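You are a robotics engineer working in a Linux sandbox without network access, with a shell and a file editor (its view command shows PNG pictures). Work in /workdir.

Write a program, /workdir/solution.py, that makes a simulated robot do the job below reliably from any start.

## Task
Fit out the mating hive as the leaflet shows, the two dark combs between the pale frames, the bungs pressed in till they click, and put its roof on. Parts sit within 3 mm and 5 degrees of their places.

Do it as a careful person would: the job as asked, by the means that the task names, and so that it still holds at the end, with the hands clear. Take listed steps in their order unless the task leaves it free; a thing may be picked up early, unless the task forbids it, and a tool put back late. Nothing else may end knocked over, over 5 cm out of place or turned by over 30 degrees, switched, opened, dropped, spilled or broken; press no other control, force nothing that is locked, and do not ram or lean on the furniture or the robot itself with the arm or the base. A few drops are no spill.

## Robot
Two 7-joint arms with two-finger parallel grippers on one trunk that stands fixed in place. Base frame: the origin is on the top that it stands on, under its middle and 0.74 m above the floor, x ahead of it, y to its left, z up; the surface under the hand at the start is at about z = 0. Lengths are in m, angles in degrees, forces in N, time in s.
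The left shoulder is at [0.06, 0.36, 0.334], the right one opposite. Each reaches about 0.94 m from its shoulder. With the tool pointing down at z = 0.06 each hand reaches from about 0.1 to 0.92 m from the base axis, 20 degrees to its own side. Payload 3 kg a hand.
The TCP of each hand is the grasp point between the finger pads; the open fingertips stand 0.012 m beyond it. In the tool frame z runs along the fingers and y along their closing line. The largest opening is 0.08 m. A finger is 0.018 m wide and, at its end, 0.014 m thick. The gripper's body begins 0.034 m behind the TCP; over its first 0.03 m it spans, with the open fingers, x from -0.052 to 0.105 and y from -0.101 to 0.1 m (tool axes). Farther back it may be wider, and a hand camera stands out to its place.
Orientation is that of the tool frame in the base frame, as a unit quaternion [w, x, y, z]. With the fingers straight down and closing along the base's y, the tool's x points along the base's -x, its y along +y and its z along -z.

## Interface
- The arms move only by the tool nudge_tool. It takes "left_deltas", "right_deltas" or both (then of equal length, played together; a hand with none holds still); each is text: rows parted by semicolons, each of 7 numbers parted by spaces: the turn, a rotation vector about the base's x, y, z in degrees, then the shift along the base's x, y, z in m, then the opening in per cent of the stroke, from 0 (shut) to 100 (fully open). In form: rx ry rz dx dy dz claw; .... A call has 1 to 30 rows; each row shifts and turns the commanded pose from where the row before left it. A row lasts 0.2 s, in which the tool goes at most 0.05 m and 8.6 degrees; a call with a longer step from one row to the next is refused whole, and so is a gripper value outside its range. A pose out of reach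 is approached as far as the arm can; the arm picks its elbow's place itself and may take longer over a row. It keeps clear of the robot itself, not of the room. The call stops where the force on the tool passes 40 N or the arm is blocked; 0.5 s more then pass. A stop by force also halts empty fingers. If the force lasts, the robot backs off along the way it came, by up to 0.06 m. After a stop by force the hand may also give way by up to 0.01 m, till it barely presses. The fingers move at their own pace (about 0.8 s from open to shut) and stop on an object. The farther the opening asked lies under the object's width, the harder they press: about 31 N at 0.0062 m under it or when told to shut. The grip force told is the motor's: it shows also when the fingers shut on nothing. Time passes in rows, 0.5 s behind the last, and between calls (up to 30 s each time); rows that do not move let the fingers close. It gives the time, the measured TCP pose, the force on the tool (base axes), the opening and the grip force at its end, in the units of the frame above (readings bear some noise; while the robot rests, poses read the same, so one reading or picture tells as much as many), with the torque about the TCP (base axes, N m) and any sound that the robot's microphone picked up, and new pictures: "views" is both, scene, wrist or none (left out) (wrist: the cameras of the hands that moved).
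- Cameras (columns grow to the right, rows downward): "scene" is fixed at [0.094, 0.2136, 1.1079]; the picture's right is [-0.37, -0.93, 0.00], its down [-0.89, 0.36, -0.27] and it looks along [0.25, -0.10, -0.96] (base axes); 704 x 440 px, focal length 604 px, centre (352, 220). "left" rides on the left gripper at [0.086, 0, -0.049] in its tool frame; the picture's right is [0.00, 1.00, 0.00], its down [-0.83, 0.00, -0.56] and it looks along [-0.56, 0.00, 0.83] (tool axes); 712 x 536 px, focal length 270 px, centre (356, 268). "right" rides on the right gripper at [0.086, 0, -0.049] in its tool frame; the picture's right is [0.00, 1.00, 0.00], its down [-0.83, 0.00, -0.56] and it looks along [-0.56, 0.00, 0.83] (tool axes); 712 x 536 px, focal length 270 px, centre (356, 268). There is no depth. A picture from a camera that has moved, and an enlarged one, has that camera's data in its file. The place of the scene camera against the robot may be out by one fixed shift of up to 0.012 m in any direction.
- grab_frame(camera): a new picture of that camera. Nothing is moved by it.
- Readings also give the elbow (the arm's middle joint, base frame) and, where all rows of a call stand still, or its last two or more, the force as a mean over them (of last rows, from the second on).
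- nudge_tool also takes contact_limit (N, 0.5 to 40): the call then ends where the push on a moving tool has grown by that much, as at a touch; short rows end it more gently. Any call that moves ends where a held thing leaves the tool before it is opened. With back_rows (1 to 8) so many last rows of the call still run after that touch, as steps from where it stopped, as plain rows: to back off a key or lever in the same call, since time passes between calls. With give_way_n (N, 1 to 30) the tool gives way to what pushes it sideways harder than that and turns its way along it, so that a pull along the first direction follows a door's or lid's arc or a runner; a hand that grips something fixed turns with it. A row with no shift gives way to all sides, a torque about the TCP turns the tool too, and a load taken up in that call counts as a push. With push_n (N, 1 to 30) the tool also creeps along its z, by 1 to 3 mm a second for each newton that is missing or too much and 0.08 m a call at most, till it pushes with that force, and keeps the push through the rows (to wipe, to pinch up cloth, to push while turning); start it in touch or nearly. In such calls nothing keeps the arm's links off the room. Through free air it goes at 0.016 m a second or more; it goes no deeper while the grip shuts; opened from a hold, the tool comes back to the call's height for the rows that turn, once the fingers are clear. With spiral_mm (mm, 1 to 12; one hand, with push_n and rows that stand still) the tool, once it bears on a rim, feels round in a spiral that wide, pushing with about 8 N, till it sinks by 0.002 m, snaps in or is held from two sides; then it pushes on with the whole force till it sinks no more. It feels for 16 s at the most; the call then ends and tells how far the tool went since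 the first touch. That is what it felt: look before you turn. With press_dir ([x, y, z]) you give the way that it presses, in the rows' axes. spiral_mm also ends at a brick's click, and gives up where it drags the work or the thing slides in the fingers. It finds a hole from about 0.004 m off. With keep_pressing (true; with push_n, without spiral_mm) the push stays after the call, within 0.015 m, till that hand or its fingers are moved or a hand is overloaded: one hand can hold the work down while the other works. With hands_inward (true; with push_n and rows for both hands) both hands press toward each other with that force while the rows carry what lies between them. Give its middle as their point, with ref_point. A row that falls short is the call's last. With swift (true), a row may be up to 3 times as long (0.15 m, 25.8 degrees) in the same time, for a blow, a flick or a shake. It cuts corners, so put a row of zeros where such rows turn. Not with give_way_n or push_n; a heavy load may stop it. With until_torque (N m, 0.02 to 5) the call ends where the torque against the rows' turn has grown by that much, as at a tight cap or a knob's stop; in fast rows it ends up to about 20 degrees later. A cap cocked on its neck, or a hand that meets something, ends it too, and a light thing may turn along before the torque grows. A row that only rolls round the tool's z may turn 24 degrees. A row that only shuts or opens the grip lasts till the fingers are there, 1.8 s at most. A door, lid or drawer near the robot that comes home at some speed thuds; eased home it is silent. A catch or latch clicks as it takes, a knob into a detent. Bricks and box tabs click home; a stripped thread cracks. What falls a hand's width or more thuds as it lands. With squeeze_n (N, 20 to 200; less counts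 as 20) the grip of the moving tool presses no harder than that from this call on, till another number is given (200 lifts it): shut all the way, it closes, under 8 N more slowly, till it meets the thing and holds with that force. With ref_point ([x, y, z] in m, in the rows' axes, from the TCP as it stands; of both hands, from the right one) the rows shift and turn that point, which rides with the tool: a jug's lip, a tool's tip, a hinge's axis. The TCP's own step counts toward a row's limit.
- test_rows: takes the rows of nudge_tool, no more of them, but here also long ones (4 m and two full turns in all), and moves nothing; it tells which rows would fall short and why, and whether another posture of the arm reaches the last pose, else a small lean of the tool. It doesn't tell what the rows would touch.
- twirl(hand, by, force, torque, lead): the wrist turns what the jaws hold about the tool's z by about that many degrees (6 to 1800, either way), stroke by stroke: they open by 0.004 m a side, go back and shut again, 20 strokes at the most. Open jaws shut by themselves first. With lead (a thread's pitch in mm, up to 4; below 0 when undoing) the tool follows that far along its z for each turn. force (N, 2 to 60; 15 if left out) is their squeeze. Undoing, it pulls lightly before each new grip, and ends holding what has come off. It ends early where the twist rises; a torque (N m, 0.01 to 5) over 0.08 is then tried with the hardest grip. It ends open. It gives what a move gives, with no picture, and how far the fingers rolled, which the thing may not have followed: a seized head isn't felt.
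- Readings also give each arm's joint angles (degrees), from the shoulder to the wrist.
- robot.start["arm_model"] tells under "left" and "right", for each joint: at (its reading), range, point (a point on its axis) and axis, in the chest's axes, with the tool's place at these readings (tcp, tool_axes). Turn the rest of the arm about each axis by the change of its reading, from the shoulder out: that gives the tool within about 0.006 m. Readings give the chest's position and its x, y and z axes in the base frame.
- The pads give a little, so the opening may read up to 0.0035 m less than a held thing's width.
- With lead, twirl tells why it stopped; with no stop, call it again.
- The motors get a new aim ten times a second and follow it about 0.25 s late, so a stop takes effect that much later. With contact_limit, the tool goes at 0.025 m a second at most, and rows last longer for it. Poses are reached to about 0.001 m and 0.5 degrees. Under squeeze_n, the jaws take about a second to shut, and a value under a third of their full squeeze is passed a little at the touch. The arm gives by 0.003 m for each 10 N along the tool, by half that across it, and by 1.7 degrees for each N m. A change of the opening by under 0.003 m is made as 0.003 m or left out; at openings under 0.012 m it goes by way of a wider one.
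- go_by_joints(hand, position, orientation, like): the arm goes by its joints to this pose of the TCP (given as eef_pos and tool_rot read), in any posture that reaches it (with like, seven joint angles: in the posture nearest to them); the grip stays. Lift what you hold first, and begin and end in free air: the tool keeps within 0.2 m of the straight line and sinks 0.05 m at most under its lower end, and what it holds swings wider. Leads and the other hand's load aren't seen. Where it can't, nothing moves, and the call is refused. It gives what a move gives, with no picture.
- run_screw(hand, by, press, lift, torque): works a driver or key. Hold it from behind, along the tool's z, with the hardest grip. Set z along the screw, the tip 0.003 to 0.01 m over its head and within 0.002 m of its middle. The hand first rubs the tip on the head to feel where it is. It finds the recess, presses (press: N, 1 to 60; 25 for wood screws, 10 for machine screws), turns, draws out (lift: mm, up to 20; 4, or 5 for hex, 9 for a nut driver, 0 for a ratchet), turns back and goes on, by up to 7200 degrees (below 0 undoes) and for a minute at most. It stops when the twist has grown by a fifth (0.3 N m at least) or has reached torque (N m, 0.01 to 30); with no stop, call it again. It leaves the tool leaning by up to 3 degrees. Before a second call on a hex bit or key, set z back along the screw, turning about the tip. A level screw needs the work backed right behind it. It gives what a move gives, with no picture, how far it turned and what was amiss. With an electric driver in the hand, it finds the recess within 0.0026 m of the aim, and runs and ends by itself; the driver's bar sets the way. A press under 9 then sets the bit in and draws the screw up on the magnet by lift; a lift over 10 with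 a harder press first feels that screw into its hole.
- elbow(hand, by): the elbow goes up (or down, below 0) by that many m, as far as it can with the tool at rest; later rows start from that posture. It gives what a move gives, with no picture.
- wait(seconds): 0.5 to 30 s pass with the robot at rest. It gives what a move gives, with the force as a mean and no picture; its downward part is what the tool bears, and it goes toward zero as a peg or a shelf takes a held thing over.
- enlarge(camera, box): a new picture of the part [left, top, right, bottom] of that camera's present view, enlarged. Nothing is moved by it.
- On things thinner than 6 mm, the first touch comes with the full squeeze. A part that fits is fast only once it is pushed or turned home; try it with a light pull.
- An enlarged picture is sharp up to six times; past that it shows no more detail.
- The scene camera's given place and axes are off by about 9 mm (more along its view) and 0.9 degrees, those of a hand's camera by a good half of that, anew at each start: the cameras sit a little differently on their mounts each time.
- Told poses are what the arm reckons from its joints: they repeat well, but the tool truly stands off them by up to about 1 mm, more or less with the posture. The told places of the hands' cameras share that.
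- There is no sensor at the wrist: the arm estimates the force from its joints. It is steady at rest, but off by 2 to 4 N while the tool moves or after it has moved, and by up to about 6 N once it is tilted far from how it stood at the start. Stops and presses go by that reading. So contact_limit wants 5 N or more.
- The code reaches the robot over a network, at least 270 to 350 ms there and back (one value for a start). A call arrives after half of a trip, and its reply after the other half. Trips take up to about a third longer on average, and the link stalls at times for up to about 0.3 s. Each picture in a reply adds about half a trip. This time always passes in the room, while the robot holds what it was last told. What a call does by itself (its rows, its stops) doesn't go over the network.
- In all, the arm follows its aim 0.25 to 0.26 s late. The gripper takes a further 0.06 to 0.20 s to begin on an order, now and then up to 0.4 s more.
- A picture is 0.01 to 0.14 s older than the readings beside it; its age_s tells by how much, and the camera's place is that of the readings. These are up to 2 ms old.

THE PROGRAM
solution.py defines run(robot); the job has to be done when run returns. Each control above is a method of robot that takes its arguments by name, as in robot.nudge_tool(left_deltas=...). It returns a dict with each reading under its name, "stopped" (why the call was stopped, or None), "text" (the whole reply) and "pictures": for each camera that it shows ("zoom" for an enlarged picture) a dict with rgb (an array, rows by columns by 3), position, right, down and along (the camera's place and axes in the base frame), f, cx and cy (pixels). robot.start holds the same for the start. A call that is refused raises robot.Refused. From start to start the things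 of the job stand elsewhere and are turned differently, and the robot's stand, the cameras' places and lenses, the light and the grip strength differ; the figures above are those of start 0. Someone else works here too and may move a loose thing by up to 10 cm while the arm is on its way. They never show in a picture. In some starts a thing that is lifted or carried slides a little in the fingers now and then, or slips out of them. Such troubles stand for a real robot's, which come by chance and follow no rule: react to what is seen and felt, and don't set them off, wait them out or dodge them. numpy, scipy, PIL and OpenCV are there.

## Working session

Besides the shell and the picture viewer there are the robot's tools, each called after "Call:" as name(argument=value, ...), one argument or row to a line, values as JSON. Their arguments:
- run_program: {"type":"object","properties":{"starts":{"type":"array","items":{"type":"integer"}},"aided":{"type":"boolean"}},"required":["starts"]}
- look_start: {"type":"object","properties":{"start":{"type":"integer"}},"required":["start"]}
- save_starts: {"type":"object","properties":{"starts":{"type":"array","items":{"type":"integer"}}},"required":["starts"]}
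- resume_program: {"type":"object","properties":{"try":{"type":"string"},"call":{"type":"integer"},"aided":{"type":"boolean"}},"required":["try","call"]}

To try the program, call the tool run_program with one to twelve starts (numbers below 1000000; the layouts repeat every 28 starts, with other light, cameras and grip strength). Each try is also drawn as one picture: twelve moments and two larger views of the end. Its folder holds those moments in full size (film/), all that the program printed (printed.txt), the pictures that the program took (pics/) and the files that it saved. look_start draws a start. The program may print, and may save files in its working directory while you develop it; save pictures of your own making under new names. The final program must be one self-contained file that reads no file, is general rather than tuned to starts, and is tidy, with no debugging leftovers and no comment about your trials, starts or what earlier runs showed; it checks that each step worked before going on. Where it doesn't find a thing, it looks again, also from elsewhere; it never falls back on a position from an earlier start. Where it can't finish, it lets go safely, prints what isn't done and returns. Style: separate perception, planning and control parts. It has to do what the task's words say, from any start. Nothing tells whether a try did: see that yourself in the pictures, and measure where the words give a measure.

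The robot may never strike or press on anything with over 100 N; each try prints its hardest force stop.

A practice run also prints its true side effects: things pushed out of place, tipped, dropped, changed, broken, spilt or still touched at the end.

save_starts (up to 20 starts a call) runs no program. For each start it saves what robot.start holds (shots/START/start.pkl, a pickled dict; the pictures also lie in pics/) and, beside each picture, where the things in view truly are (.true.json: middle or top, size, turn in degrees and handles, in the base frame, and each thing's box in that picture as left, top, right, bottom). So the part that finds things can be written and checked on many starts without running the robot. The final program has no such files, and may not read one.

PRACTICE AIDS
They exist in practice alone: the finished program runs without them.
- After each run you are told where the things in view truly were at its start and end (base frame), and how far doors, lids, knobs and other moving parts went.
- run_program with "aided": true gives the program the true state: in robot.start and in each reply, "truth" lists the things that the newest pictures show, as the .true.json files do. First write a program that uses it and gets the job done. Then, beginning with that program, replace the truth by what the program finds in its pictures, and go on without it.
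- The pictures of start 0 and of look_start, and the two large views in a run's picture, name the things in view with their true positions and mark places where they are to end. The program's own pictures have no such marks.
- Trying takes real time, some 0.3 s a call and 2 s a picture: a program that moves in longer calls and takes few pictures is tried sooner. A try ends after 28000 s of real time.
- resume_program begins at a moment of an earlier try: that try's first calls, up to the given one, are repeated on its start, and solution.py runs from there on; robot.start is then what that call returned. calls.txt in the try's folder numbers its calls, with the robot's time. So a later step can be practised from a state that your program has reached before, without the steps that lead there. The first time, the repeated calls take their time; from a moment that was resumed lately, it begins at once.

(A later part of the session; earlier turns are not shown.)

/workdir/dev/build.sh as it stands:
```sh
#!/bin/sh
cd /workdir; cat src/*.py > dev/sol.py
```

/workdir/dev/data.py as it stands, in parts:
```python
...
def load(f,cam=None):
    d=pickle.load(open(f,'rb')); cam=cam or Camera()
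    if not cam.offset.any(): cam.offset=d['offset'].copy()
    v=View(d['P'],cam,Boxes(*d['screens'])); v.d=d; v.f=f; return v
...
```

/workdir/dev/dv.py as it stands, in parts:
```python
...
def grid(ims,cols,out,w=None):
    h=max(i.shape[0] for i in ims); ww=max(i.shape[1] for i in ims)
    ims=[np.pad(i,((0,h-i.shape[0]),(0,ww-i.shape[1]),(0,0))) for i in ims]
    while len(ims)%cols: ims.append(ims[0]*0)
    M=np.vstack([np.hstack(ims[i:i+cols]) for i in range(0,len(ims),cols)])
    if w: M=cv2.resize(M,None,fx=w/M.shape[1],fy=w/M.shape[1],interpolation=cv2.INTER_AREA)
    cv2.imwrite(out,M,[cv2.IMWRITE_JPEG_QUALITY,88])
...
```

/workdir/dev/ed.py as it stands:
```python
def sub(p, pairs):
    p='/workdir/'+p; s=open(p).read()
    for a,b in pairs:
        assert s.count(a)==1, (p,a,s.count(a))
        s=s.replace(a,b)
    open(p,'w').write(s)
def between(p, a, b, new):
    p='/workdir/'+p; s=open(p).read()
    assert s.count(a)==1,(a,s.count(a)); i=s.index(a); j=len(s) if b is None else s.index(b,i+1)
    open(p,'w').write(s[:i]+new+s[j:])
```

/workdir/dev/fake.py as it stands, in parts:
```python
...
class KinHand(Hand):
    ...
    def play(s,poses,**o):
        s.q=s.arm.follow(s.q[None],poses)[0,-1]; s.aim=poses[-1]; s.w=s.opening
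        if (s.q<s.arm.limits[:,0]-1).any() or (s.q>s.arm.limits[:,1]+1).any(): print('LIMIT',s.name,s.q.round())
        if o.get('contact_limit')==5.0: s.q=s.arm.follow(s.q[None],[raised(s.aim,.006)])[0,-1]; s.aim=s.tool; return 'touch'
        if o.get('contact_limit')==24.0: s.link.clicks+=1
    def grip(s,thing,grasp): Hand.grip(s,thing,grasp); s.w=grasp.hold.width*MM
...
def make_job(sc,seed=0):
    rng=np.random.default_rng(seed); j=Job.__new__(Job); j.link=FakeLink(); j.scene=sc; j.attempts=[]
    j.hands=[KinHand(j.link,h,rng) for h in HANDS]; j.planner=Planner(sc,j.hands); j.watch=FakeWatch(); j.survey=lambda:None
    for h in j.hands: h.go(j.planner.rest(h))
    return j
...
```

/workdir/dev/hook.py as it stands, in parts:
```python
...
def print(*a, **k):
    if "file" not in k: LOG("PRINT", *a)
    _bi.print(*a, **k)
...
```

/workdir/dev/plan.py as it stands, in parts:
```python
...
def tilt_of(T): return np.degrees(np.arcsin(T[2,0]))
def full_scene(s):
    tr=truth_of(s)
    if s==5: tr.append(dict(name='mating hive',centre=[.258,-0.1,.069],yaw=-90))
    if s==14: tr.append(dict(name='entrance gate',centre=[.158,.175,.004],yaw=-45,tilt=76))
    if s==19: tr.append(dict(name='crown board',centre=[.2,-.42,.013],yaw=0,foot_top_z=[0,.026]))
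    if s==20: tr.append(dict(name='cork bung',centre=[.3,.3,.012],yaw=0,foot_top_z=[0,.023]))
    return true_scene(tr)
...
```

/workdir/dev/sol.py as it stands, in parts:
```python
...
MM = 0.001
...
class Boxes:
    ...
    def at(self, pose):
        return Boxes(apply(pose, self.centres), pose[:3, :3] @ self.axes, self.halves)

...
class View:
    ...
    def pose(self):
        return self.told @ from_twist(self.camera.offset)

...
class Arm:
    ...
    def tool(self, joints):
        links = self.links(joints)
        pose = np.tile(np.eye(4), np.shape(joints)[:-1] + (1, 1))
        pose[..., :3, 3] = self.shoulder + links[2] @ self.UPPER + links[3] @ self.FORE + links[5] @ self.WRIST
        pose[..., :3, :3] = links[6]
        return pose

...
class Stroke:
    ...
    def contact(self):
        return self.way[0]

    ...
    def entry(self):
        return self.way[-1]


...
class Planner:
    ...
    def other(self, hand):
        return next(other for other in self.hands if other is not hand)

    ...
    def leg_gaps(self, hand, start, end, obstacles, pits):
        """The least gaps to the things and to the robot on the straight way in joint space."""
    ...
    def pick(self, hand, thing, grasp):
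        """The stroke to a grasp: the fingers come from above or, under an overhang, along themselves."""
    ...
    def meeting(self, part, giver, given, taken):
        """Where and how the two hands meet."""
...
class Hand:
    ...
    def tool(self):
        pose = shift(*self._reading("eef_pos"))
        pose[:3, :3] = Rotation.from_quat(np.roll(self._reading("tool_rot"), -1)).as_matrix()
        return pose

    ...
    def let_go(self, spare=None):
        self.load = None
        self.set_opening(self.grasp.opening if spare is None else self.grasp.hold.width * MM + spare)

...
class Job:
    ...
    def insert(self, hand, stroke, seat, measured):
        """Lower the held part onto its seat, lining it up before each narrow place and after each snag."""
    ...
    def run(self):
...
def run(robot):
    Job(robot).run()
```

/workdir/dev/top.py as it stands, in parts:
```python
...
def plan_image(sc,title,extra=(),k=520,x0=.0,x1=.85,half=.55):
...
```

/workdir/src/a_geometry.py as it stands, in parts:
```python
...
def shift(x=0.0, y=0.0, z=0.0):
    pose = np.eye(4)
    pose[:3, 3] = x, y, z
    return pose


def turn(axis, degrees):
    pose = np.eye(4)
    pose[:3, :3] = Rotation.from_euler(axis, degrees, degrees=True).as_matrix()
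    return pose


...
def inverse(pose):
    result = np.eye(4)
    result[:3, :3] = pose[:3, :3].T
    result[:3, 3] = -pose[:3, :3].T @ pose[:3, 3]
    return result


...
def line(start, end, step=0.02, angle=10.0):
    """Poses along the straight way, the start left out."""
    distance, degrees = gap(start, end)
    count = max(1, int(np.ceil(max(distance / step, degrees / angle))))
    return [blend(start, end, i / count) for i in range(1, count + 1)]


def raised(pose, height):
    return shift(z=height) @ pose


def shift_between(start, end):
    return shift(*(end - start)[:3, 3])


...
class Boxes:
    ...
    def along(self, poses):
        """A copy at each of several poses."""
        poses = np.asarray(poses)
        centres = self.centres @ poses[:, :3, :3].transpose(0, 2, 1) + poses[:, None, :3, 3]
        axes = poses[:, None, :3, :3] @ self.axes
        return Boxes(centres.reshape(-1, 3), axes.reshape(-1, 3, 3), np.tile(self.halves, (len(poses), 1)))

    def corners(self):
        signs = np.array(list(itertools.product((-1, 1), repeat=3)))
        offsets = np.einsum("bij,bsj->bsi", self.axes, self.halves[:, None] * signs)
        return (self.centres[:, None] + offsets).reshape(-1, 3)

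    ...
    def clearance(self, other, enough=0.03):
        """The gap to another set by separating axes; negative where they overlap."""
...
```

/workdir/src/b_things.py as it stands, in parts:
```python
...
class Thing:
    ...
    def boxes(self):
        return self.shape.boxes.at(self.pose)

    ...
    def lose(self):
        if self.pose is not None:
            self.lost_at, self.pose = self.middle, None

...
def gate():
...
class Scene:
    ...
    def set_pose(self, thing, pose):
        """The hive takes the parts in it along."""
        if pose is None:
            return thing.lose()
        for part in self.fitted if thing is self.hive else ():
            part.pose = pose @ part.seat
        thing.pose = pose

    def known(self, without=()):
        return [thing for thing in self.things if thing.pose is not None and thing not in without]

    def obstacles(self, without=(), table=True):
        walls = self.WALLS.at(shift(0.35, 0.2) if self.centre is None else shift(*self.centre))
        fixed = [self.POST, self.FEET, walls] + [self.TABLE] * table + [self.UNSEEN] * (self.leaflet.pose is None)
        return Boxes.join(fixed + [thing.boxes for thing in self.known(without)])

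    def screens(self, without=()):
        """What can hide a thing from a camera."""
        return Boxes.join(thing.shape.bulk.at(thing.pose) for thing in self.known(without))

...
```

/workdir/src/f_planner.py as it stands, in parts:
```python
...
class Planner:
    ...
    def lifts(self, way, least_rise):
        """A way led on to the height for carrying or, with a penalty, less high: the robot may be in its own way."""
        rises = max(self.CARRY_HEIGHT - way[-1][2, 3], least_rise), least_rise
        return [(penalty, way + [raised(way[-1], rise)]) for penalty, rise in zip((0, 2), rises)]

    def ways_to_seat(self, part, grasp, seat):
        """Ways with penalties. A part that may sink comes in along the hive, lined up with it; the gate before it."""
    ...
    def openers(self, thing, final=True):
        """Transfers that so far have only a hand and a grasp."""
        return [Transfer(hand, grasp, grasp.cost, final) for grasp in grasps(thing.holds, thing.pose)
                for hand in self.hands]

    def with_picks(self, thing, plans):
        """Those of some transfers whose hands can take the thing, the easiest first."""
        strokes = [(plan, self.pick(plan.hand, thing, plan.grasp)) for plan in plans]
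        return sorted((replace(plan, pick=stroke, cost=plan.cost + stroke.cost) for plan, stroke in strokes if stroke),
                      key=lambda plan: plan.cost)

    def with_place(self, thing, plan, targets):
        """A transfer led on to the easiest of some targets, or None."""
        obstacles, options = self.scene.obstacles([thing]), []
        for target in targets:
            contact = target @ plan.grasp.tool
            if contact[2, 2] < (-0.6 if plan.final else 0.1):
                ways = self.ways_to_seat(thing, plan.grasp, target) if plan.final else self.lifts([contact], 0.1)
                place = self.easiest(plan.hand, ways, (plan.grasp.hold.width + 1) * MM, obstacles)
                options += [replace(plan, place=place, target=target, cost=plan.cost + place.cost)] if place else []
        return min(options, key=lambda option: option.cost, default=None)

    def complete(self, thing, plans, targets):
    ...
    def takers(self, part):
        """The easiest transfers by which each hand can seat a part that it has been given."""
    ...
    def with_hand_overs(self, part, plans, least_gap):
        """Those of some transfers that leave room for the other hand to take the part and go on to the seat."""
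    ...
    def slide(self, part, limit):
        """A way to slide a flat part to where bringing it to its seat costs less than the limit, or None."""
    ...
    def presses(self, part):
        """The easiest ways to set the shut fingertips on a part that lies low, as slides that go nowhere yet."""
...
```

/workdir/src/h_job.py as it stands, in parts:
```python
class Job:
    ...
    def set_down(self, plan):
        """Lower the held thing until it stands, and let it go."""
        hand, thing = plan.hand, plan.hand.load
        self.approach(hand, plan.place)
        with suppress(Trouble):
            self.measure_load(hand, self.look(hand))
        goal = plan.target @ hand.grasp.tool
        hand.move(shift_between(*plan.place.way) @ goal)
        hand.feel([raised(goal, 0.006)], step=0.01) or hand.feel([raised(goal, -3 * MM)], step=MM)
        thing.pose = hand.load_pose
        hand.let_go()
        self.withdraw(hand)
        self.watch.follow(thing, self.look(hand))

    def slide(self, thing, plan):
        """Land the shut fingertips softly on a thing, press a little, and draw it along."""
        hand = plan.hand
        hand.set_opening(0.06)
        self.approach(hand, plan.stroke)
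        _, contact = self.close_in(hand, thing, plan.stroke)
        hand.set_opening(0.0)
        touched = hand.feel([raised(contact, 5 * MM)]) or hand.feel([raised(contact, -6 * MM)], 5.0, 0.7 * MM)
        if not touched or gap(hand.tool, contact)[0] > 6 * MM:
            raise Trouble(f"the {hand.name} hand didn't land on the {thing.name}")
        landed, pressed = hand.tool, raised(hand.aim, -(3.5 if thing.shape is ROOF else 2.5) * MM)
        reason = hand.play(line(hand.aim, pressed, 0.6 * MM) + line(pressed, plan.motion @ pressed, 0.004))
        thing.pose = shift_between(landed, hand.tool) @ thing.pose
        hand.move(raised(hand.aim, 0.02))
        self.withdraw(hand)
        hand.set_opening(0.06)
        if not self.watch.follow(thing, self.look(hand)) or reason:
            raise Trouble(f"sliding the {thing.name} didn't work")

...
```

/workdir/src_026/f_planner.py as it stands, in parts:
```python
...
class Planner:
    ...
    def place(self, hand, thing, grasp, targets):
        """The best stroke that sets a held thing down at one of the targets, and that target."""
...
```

```bash
cd /workdir/dev; cat > vf.py <<'E'
# verbose dry run: vf.py SEED LAYOUT [nparts]
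from fake import *
np.set_printoptions(precision=0,suppress=True,linewidth=200)
def verbose(j,moves=True):
    nm=j.planner.next_move
    def f(part):
        t0=time.time(); thing,p=nm(part)
        if isinstance(p,Slide): print('PLAN slide',thing.name,p.hand.name,f'{p.cost:.1f}',p.motion[:2,3]*1e3,f'{time.time()-t0:.0f}s')
        else: print('PLAN','fit' if p.final else 'relay',thing.name,p.hand.name,f'{p.cost:.1f} pick {p.pick and round(p.pick.cost,1)} place {p.place.cost:.1f} tilt {tilt_of(p.place.contact):.0f}',p.grasp.hold.point,'entry',p.place.entry[:3,3]*1e3,len(p.place.way),('meet',p.meeting.leave.contact[:3,3]*1e3,round(p.meeting.arrive.cost+p.meeting.leave.cost,1),p.meeting.grasp.hold.point) if p.meeting else '',f'{time.time()-t0:.0f}s')
        return thing,p
    j.planner.next_move=f
    rt=j.planner.route
    def g(hand,goal):
        try: r=rt(hand,goal)
        except Trouble:
            P=j.planner; ob=P.scene.obstacles([hand.load])
            print('  NO ROUTE',hand.name,hand.joints,goal,'other',P.other(hand).joints,hand.tool[:3,3]*1e3,hand.arm.tool(goal)[:3,3]*1e3,'gaps',P.leg_gaps(hand,hand.joints,hand.joints,ob,[])*1e3,P.leg_gaps(hand,goal,goal,ob,[])*1e3); raise
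        if moves and (hand.load or len(r)>1): print('  route',hand.name,hand.load and hand.load.name,[ (hand.arm.tool(q)[:3,3]*1e3).round().astype(int).tolist() for q in r])
        return r
    j.planner.route=g
def scene(s,seed):
    rng=np.random.default_rng(seed); sc=full_scene(s); sc.centre=sc.centre*[1,1,0]
    if s==16: sc.gate.pose=shift(.469,-.018,.012)@turn('z',-13+90)@turn('y',90)@shift(.01,0,-.05)
    if sc.leaflet.pose is None: sc.leaflet.pose=shift(*sc.centre)@shift(.313,0,0)@turn("y",33)
    for t in sc.things: t.pose=shift(*rng.normal(0,.0007,2))@t.pose@turn('z',rng.normal(0,.2))
    return sc
if __name__=='__main__':
    seed,s=int(sys.argv[1]),int(sys.argv[2]); sc=scene(s,seed); print('hive',sc.hive.pose[:2,3]*1e3)
    if len(sys.argv)>3: sc.parts=sc.parts[:int(sys.argv[3])]
    j=make_job(sc,seed); j.sits_right=lambda *a:True; verbose(j); j.run()
E
for s in 6 15 16; do OMP_NUM_THREADS=1 python3 vf.py 0 $s 1 2>&1 | head -9 | cut -c1-260; done
```

```text
hive [ 326. -200.]
PLAN slide gate right 1.1 [-53. -53.] 3s
PLAN fit gate right 3.7 pick 2.0 place 2.7 tilt -5 (0, 0, 50) entry [220.  -8. 182.] 4 ('meet', array([360.,  -1., 321.]), np.float64(1.9), (-14, 0, 89)) 1s
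  route right gate [[615, 235, 321], [375, 235, 321], [360, -1, 321]]
  NO ROUTE left [ 53. -30. -12. 155.  44.  34. -81.] [ 80. -10. -13. 156. -13.  33.  78.] other [-39. -23.  -3. 130.  -1.  73.   1.] [360.  37. 348.] [220.  -8. 182.] gaps [30. 30.] [-9. 30.]
gate: the left arm has no clear way
PLAN fit gate left 8.7 pick None place 8.7 tilt -5 (-14, 0, 89) entry [220.  -8. 182.] 4  0s
  NO ROUTE left [ 53. -30. -12. 155.  44.  34. -81.] [ 80. -10. -13. 156. -13.  33.  78.] other [-39. -23.  -3. 130.  -1.  73.   1.] [360.  37. 348.] [220.  -8. 182.] gaps [30. 30.] [-9. 30.]
gate: the left arm has no clear way
hive [ 276. -250.]
PLAN fit gate right 5.0 pick 1.2 place 5.5 tilt 0 (0, 0, 50) entry [170. -58. 182.] 4 ('meet', array([ 500., -211.,  322.]), np.float64(2.0), (-14, 0, 89)) 1s
  route right gate [[500, -211, 322]]
  NO ROUTE left [ 36.  13.  11. 111.  56.  33. -85.] [ 82.  -5.  -7. 150.  -1.  35.  76.] other [ 28. -20. -75. 115.   0.  80.   0.] [ 500. -169.  341.] [170. -58. 182.] gaps [30. 30.] [-8. 30.]
gate: the left arm has no clear way
PLAN fit gate left 11.5 pick None place 11.5 tilt -0 (-14, 0, 89) entry [170. -58. 181.] 4  0s
  NO ROUTE left [ 36.  13.  11. 111.  56.  33. -85.] [ 82.  -5.  -7. 150.  -1.  35.  76.] other [ 28. -20. -75. 115.   0.  80.   0.] [ 500. -169.  341.] [170. -58. 182.] gaps [30. 30.] [-8. 30.]
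gate: the left arm has no clear way
PLAN fit gate left 17.5 pick None place 17.5 tilt -0 (-14, 0, 89) entry [170. -58. 181.] 4  0s
hive [326.  -0.]
PLAN relay feeder left 0.7 pick 0.3 place 0.3 tilt 0 (0, 0, 100) entry [600. 600. 270.] 2  11s
  route left feeder [[597, 62, 320], [600, 600, 270]]
PLAN slide gate left 2.3 [65. 37.] 3s
PLAN relay gate right 1.6 pick 0.6 place 1.0 tilt 0 (-14, 0, 89) entry [520.  39. 270.] 2  3s
  route right gate [[520, 39, 270]]
PLAN relay gate right 2.1 pick 1.1 place 1.0 tilt 0 (-14, 0, 89) entry [520.  39. 270.] 2  3s
  route right gate [[520, 39, 270]]
PLAN relay gate right 2.1 pick 1.1 place 1.0 tilt 0 (-14, 0, 89) entry [520.  39. 270.] 2  3s
```

```bash
cd /workdir; python3 - <<'E'
import sys; sys.path.insert(0,'dev')
from ed import *
sub('src/f_planner.py',[
('''                ways = self.ways_to_seat(thing, plan.grasp, target) if plan.final else self.lifts([contact], 0.1)
''','''                ways = self.ways_to_seat(thing, plan.grasp, target) if plan.final else self.lifts([contact], 0.1)
                load = thing.shape.boxes.at(inverse(plan.grasp.tool))
                ways = [(penalty, way) for penalty, way in ways if load.at(way[-1]).clearance(obstacles) > 5 * MM
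                        and (len(way) < 4 or load.along(line(*way[-2:])).clearance(obstacles) > 5 * MM)]
'''),
])
E
cd dev; sh build.sh; python3 - <<'E'
from vf import *
sc=scene(16,0); j=make_job(sc); P=j.planner; g=sc.gate
print(g.middle*1e3,[(t.name,(t.middle*1e3).round()) for t in sc.known()])
pl=P.openers(g); print(len(pl),[(e.hand.name,round(e.cost,1)) for e in P.takers(g)])
ho=P.with_hand_overs(g,pl,.008); print(len(ho),[(p.hand.name[0],p.grasp.hold.point,round(p.cost,1)) for p in sorted(ho,key=lambda p:p.cost)][:8])
print(len(P.with_picks(g,ho)),len(P.presses(g)),P.slide(g,np.inf) is not None)
E
sed -i "s/        if o.get('contact_limit')==24.0: s.link.clicks+=1/        if o.get('contact_limit')==24.0: s.link.clicks+=1\n        if o.get('contact_limit')==6.0 and s.load:\n            low=s.load.shape.boxes.at(s.load_pose).corners()[:,2].min()\n            if low<-.002: s.q=s.arm.follow(s.q[None],[raised(s.aim,.003)])[0,-1]; s.aim=s.tool; return 'touch'/" fake.py
```

```text
[470. -19.   2.] [('hive', array([308.,  -0.,  68.])), ('leaflet', array([722.,  -0., 133.])), ('roof', array([ 512., -346.,   43.])), ('excluder', array([492., 277.,  64.])), ('first comb', array([504., 315., 103.])), ('second comb', array([519., 352., 103.])), ('first pale frame', array([533., 391., 103.])), ('second pale frame', array([548., 428., 103.])), ('rack', array([514., 334.,  14.])), ('crown board', array([ 268., -227.,    3.])), ('feeder', array([547., -38.,  52.])), ('first bung', array([373., 231.,  12.])), ('second bung', array([264., 353.,  11.])), ('gate', array([470., -19.,   2.]))]
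232 [('left', np.float64(2.6)), ('left', np.float64(2.6)), ('left', np.float64(3.2)), ('left', np.float64(5.3)), ('right', np.float64(2.6)), ('right', np.float64(2.6)), ('right', np.float64(3.2)), ('right', np.float64(5.3))]
82 [('r', (0, 0, 50), np.float64(1.6)), ('l', (0, 0, 50), np.float64(1.6)), ('r', (0, 0, 35), np.float64(1.9)), ('l', (0, 0, 35), np.float64(1.9)), ('r', (0, 0, 50), np.float64(2.3)), ('l', (0, 0, 50), np.float64(2.3)), ('r', (0, 0, 20), np.float64(2.4)), ('l', (0, 0, 20), np.float64(2.4))]
0 0 False
```

```bash
cd /workdir; python3 - <<'E'
import sys; sys.path.insert(0,'dev')
from ed import *
sub('src/b_things.py',[
('''        """The hive takes the parts in it along."""
        if pose is None:
            return thing.lose()
''','''        """Nothing reaches into the table, and the hive takes the parts in it along."""
        if pose is None:
            return thing.lose()
        pose = raised(pose, -min(thing.shape.screens.at(pose).corners()[:, 2].min(), 0))
'''),
])
sub('src/h_job.py',[
('''        thing.pose = shift_between(landed, hand.tool) @ thing.pose
''','''        self.scene.set_pose(thing, shift_between(landed, hand.tool) @ thing.pose)
'''),
('''        thing.pose = hand.load_pose
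        hand.let_go()''','''        self.scene.set_pose(thing, hand.load_pose)
        hand.let_go()'''),
])
E
cd dev; sh build.sh; for s in 6 15 16 12 23; do OMP_NUM_THREADS=1 python3 vf.py 0 $s 1 2>&1 | head -7 | cut -c1-260; done
```

```text
hive [ 326. -200.]
PLAN slide gate right 1.1 [-53. -53.] 3s
PLAN fit gate right 4.4 pick 1.6 place 4.8 tilt -10 (0, 0, 50) entry [ 220. -200.  270.] 4 ('meet', array([360.,  -0., 320.]), np.float64(1.8), (-14, 0, 89)) 1s
  route right gate [[615, 235, 320], [375, 235, 320], [360, 0, 320]]
  route left gate [[220, -200, 270]]
The hive is fitted out.
hive [ 276. -250.]
gate: there is no way to take the gate to its seat
gate: the gate isn't found
gate: the gate isn't found
Stopped: the gate could not be fitted.
Not done: gate.
hive [326.  -0.]
PLAN relay feeder left 0.7 pick 0.3 place 0.3 tilt 0 (0, 0, 100) entry [600. 600. 270.] 2  11s
  route left feeder [[597, 62, 320], [600, 600, 270]]
PLAN slide gate left 2.3 [65. 37.] 3s
PLAN fit gate right 2.7 pick 1.1 place 2.6 tilt 0 (0, 0, 50) entry [ 221. -192.  182.] 4 ('meet', array([570.,  -8., 328.]), np.float64(2.4), (-14, 0, 89)) 1s
  route right gate [[570, -8, 328]]
  route left gate [[468, -187, 361], [221, -192, 182]]
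hive [ 326. -250.]
PLAN fit gate right 5.3 pick 1.7 place 6.5 tilt 0 (0, 0, 50) entry [ 220. -250.  270.] 4 ('meet', array([ 570., -210.,  320.]), np.float64(2.3), (-14, 0, 89)) 1s
  route right gate [[570, -210, 320]]
  route left gate [[220, -250, 270]]
  route right None [[381, -711, 432], [380, -700, 414]]
The hive is fitted out.
hive [ 326. -200.]
PLAN slide gate right 1.7 [50.  0.] 3s
PLAN fit gate right 3.8 pick 1.0 place 4.8 tilt -10 (0, 0, 50) entry [ 220. -200.  270.] 4 ('meet', array([ 500., -140.,  320.]), np.float64(1.8), (-14, 0, 89)) 1s
  route right gate [[500, -140, 320]]
  route left gate [[220, -200, 270]]
The hive is fitted out.
```

```bash
cd /workdir/dev; sed -n 1,30p top.py | head -5; python3 top.py 6 15 8 12 9 10 22 27 23 2>&1 | tail -3; ls -la /tmp/*.jpg /tmp/*.png | tail -5
```

```text
from plan import *
def plan_image(sc,title,extra=(),k=520,x0=.0,x1=.85,half=.55):
    hy=sc.hive.pose[1,3]; W,H=int(2*half*k),int((x1-x0)*k); im=np.full((H,W,3),255,np.uint8)
    def px(p): return np.stack([(hy+half-p[:,1])*k,(x1-p[:,0])*k],1).astype(np.int32)
    for t in sc.known():
    fp=f.pose; f.pose=None; pk=[P.picks(g,[h],g.holds) for h in hands]; f.pose=fp
                                ^^^^^^^
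AttributeError: 'Planner' object has no attribute 'picks'. Did you mean: 'pick'?
-rw-r--r-- 1 agent agent  55487 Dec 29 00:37 /tmp/m.jpg
-rw-r--r-- 1 agent agent  97103 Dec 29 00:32 /tmp/m1.jpg
-rw-r--r-- 1 agent agent 140564 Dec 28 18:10 /tmp/n.jpgls: cannot access '/tmp/*.png': No such file or directory
```

```bash
cd /workdir/dev; python3 - <<'E'
s=open('top.py').read(); i=s.index("if __name__"); 
open('top.py','w').write(s[:i]+"if __name__=='__main__':\n    grid([plan_image(full_scene(int(s)),s) for s in sys.argv[1:]],3,'/tmp/m.jpg',w=1500)\n")
print(s[:i])
E
python3 top.py 6 15 8 12 9 10 22 27 23
```

```text
from plan import *
def plan_image(sc,title,extra=(),k=520,x0=.0,x1=.85,half=.55):
    hy=sc.hive.pose[1,3]; W,H=int(2*half*k),int((x1-x0)*k); im=np.full((H,W,3),255,np.uint8)
    def px(p): return np.stack([(hy+half-p[:,1])*k,(x1-p[:,0])*k],1).astype(np.int32)
    for t in sc.known():
        cv2.polylines(im,[cv2.convexHull(px(t.boxes.corners()))],True,(0,0,0) if t.name!='gate' else (0,0,255),1,cv2.LINE_AA)
        if t.name=='gate': cv2.circle(im,tuple(px(apply(t.pose,[[-.012,0,.088]]))[0].tolist()),4,(0,0,255),-1)
    for y in (.36,-.36): cv2.circle(im,tuple(px(np.array([[.06,y,0]]))[0].tolist()),int(.07*k),(150,150,150),2)
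    cv2.circle(im,tuple(px(np.array([[.0,0,0]]))[0].tolist()),int(.06*k),(50,50,50),2)
    for b in extra: cv2.polylines(im,[cv2.convexHull(px(b.corners()))],True,(255,0,0),1,cv2.LINE_AA)
    cv2.putText(im,title,(5,20),0,.6,(0,120,0),2); cv2.rectangle(im,(0,0),(W-1,H-1),(0,0,0))
    return im
```

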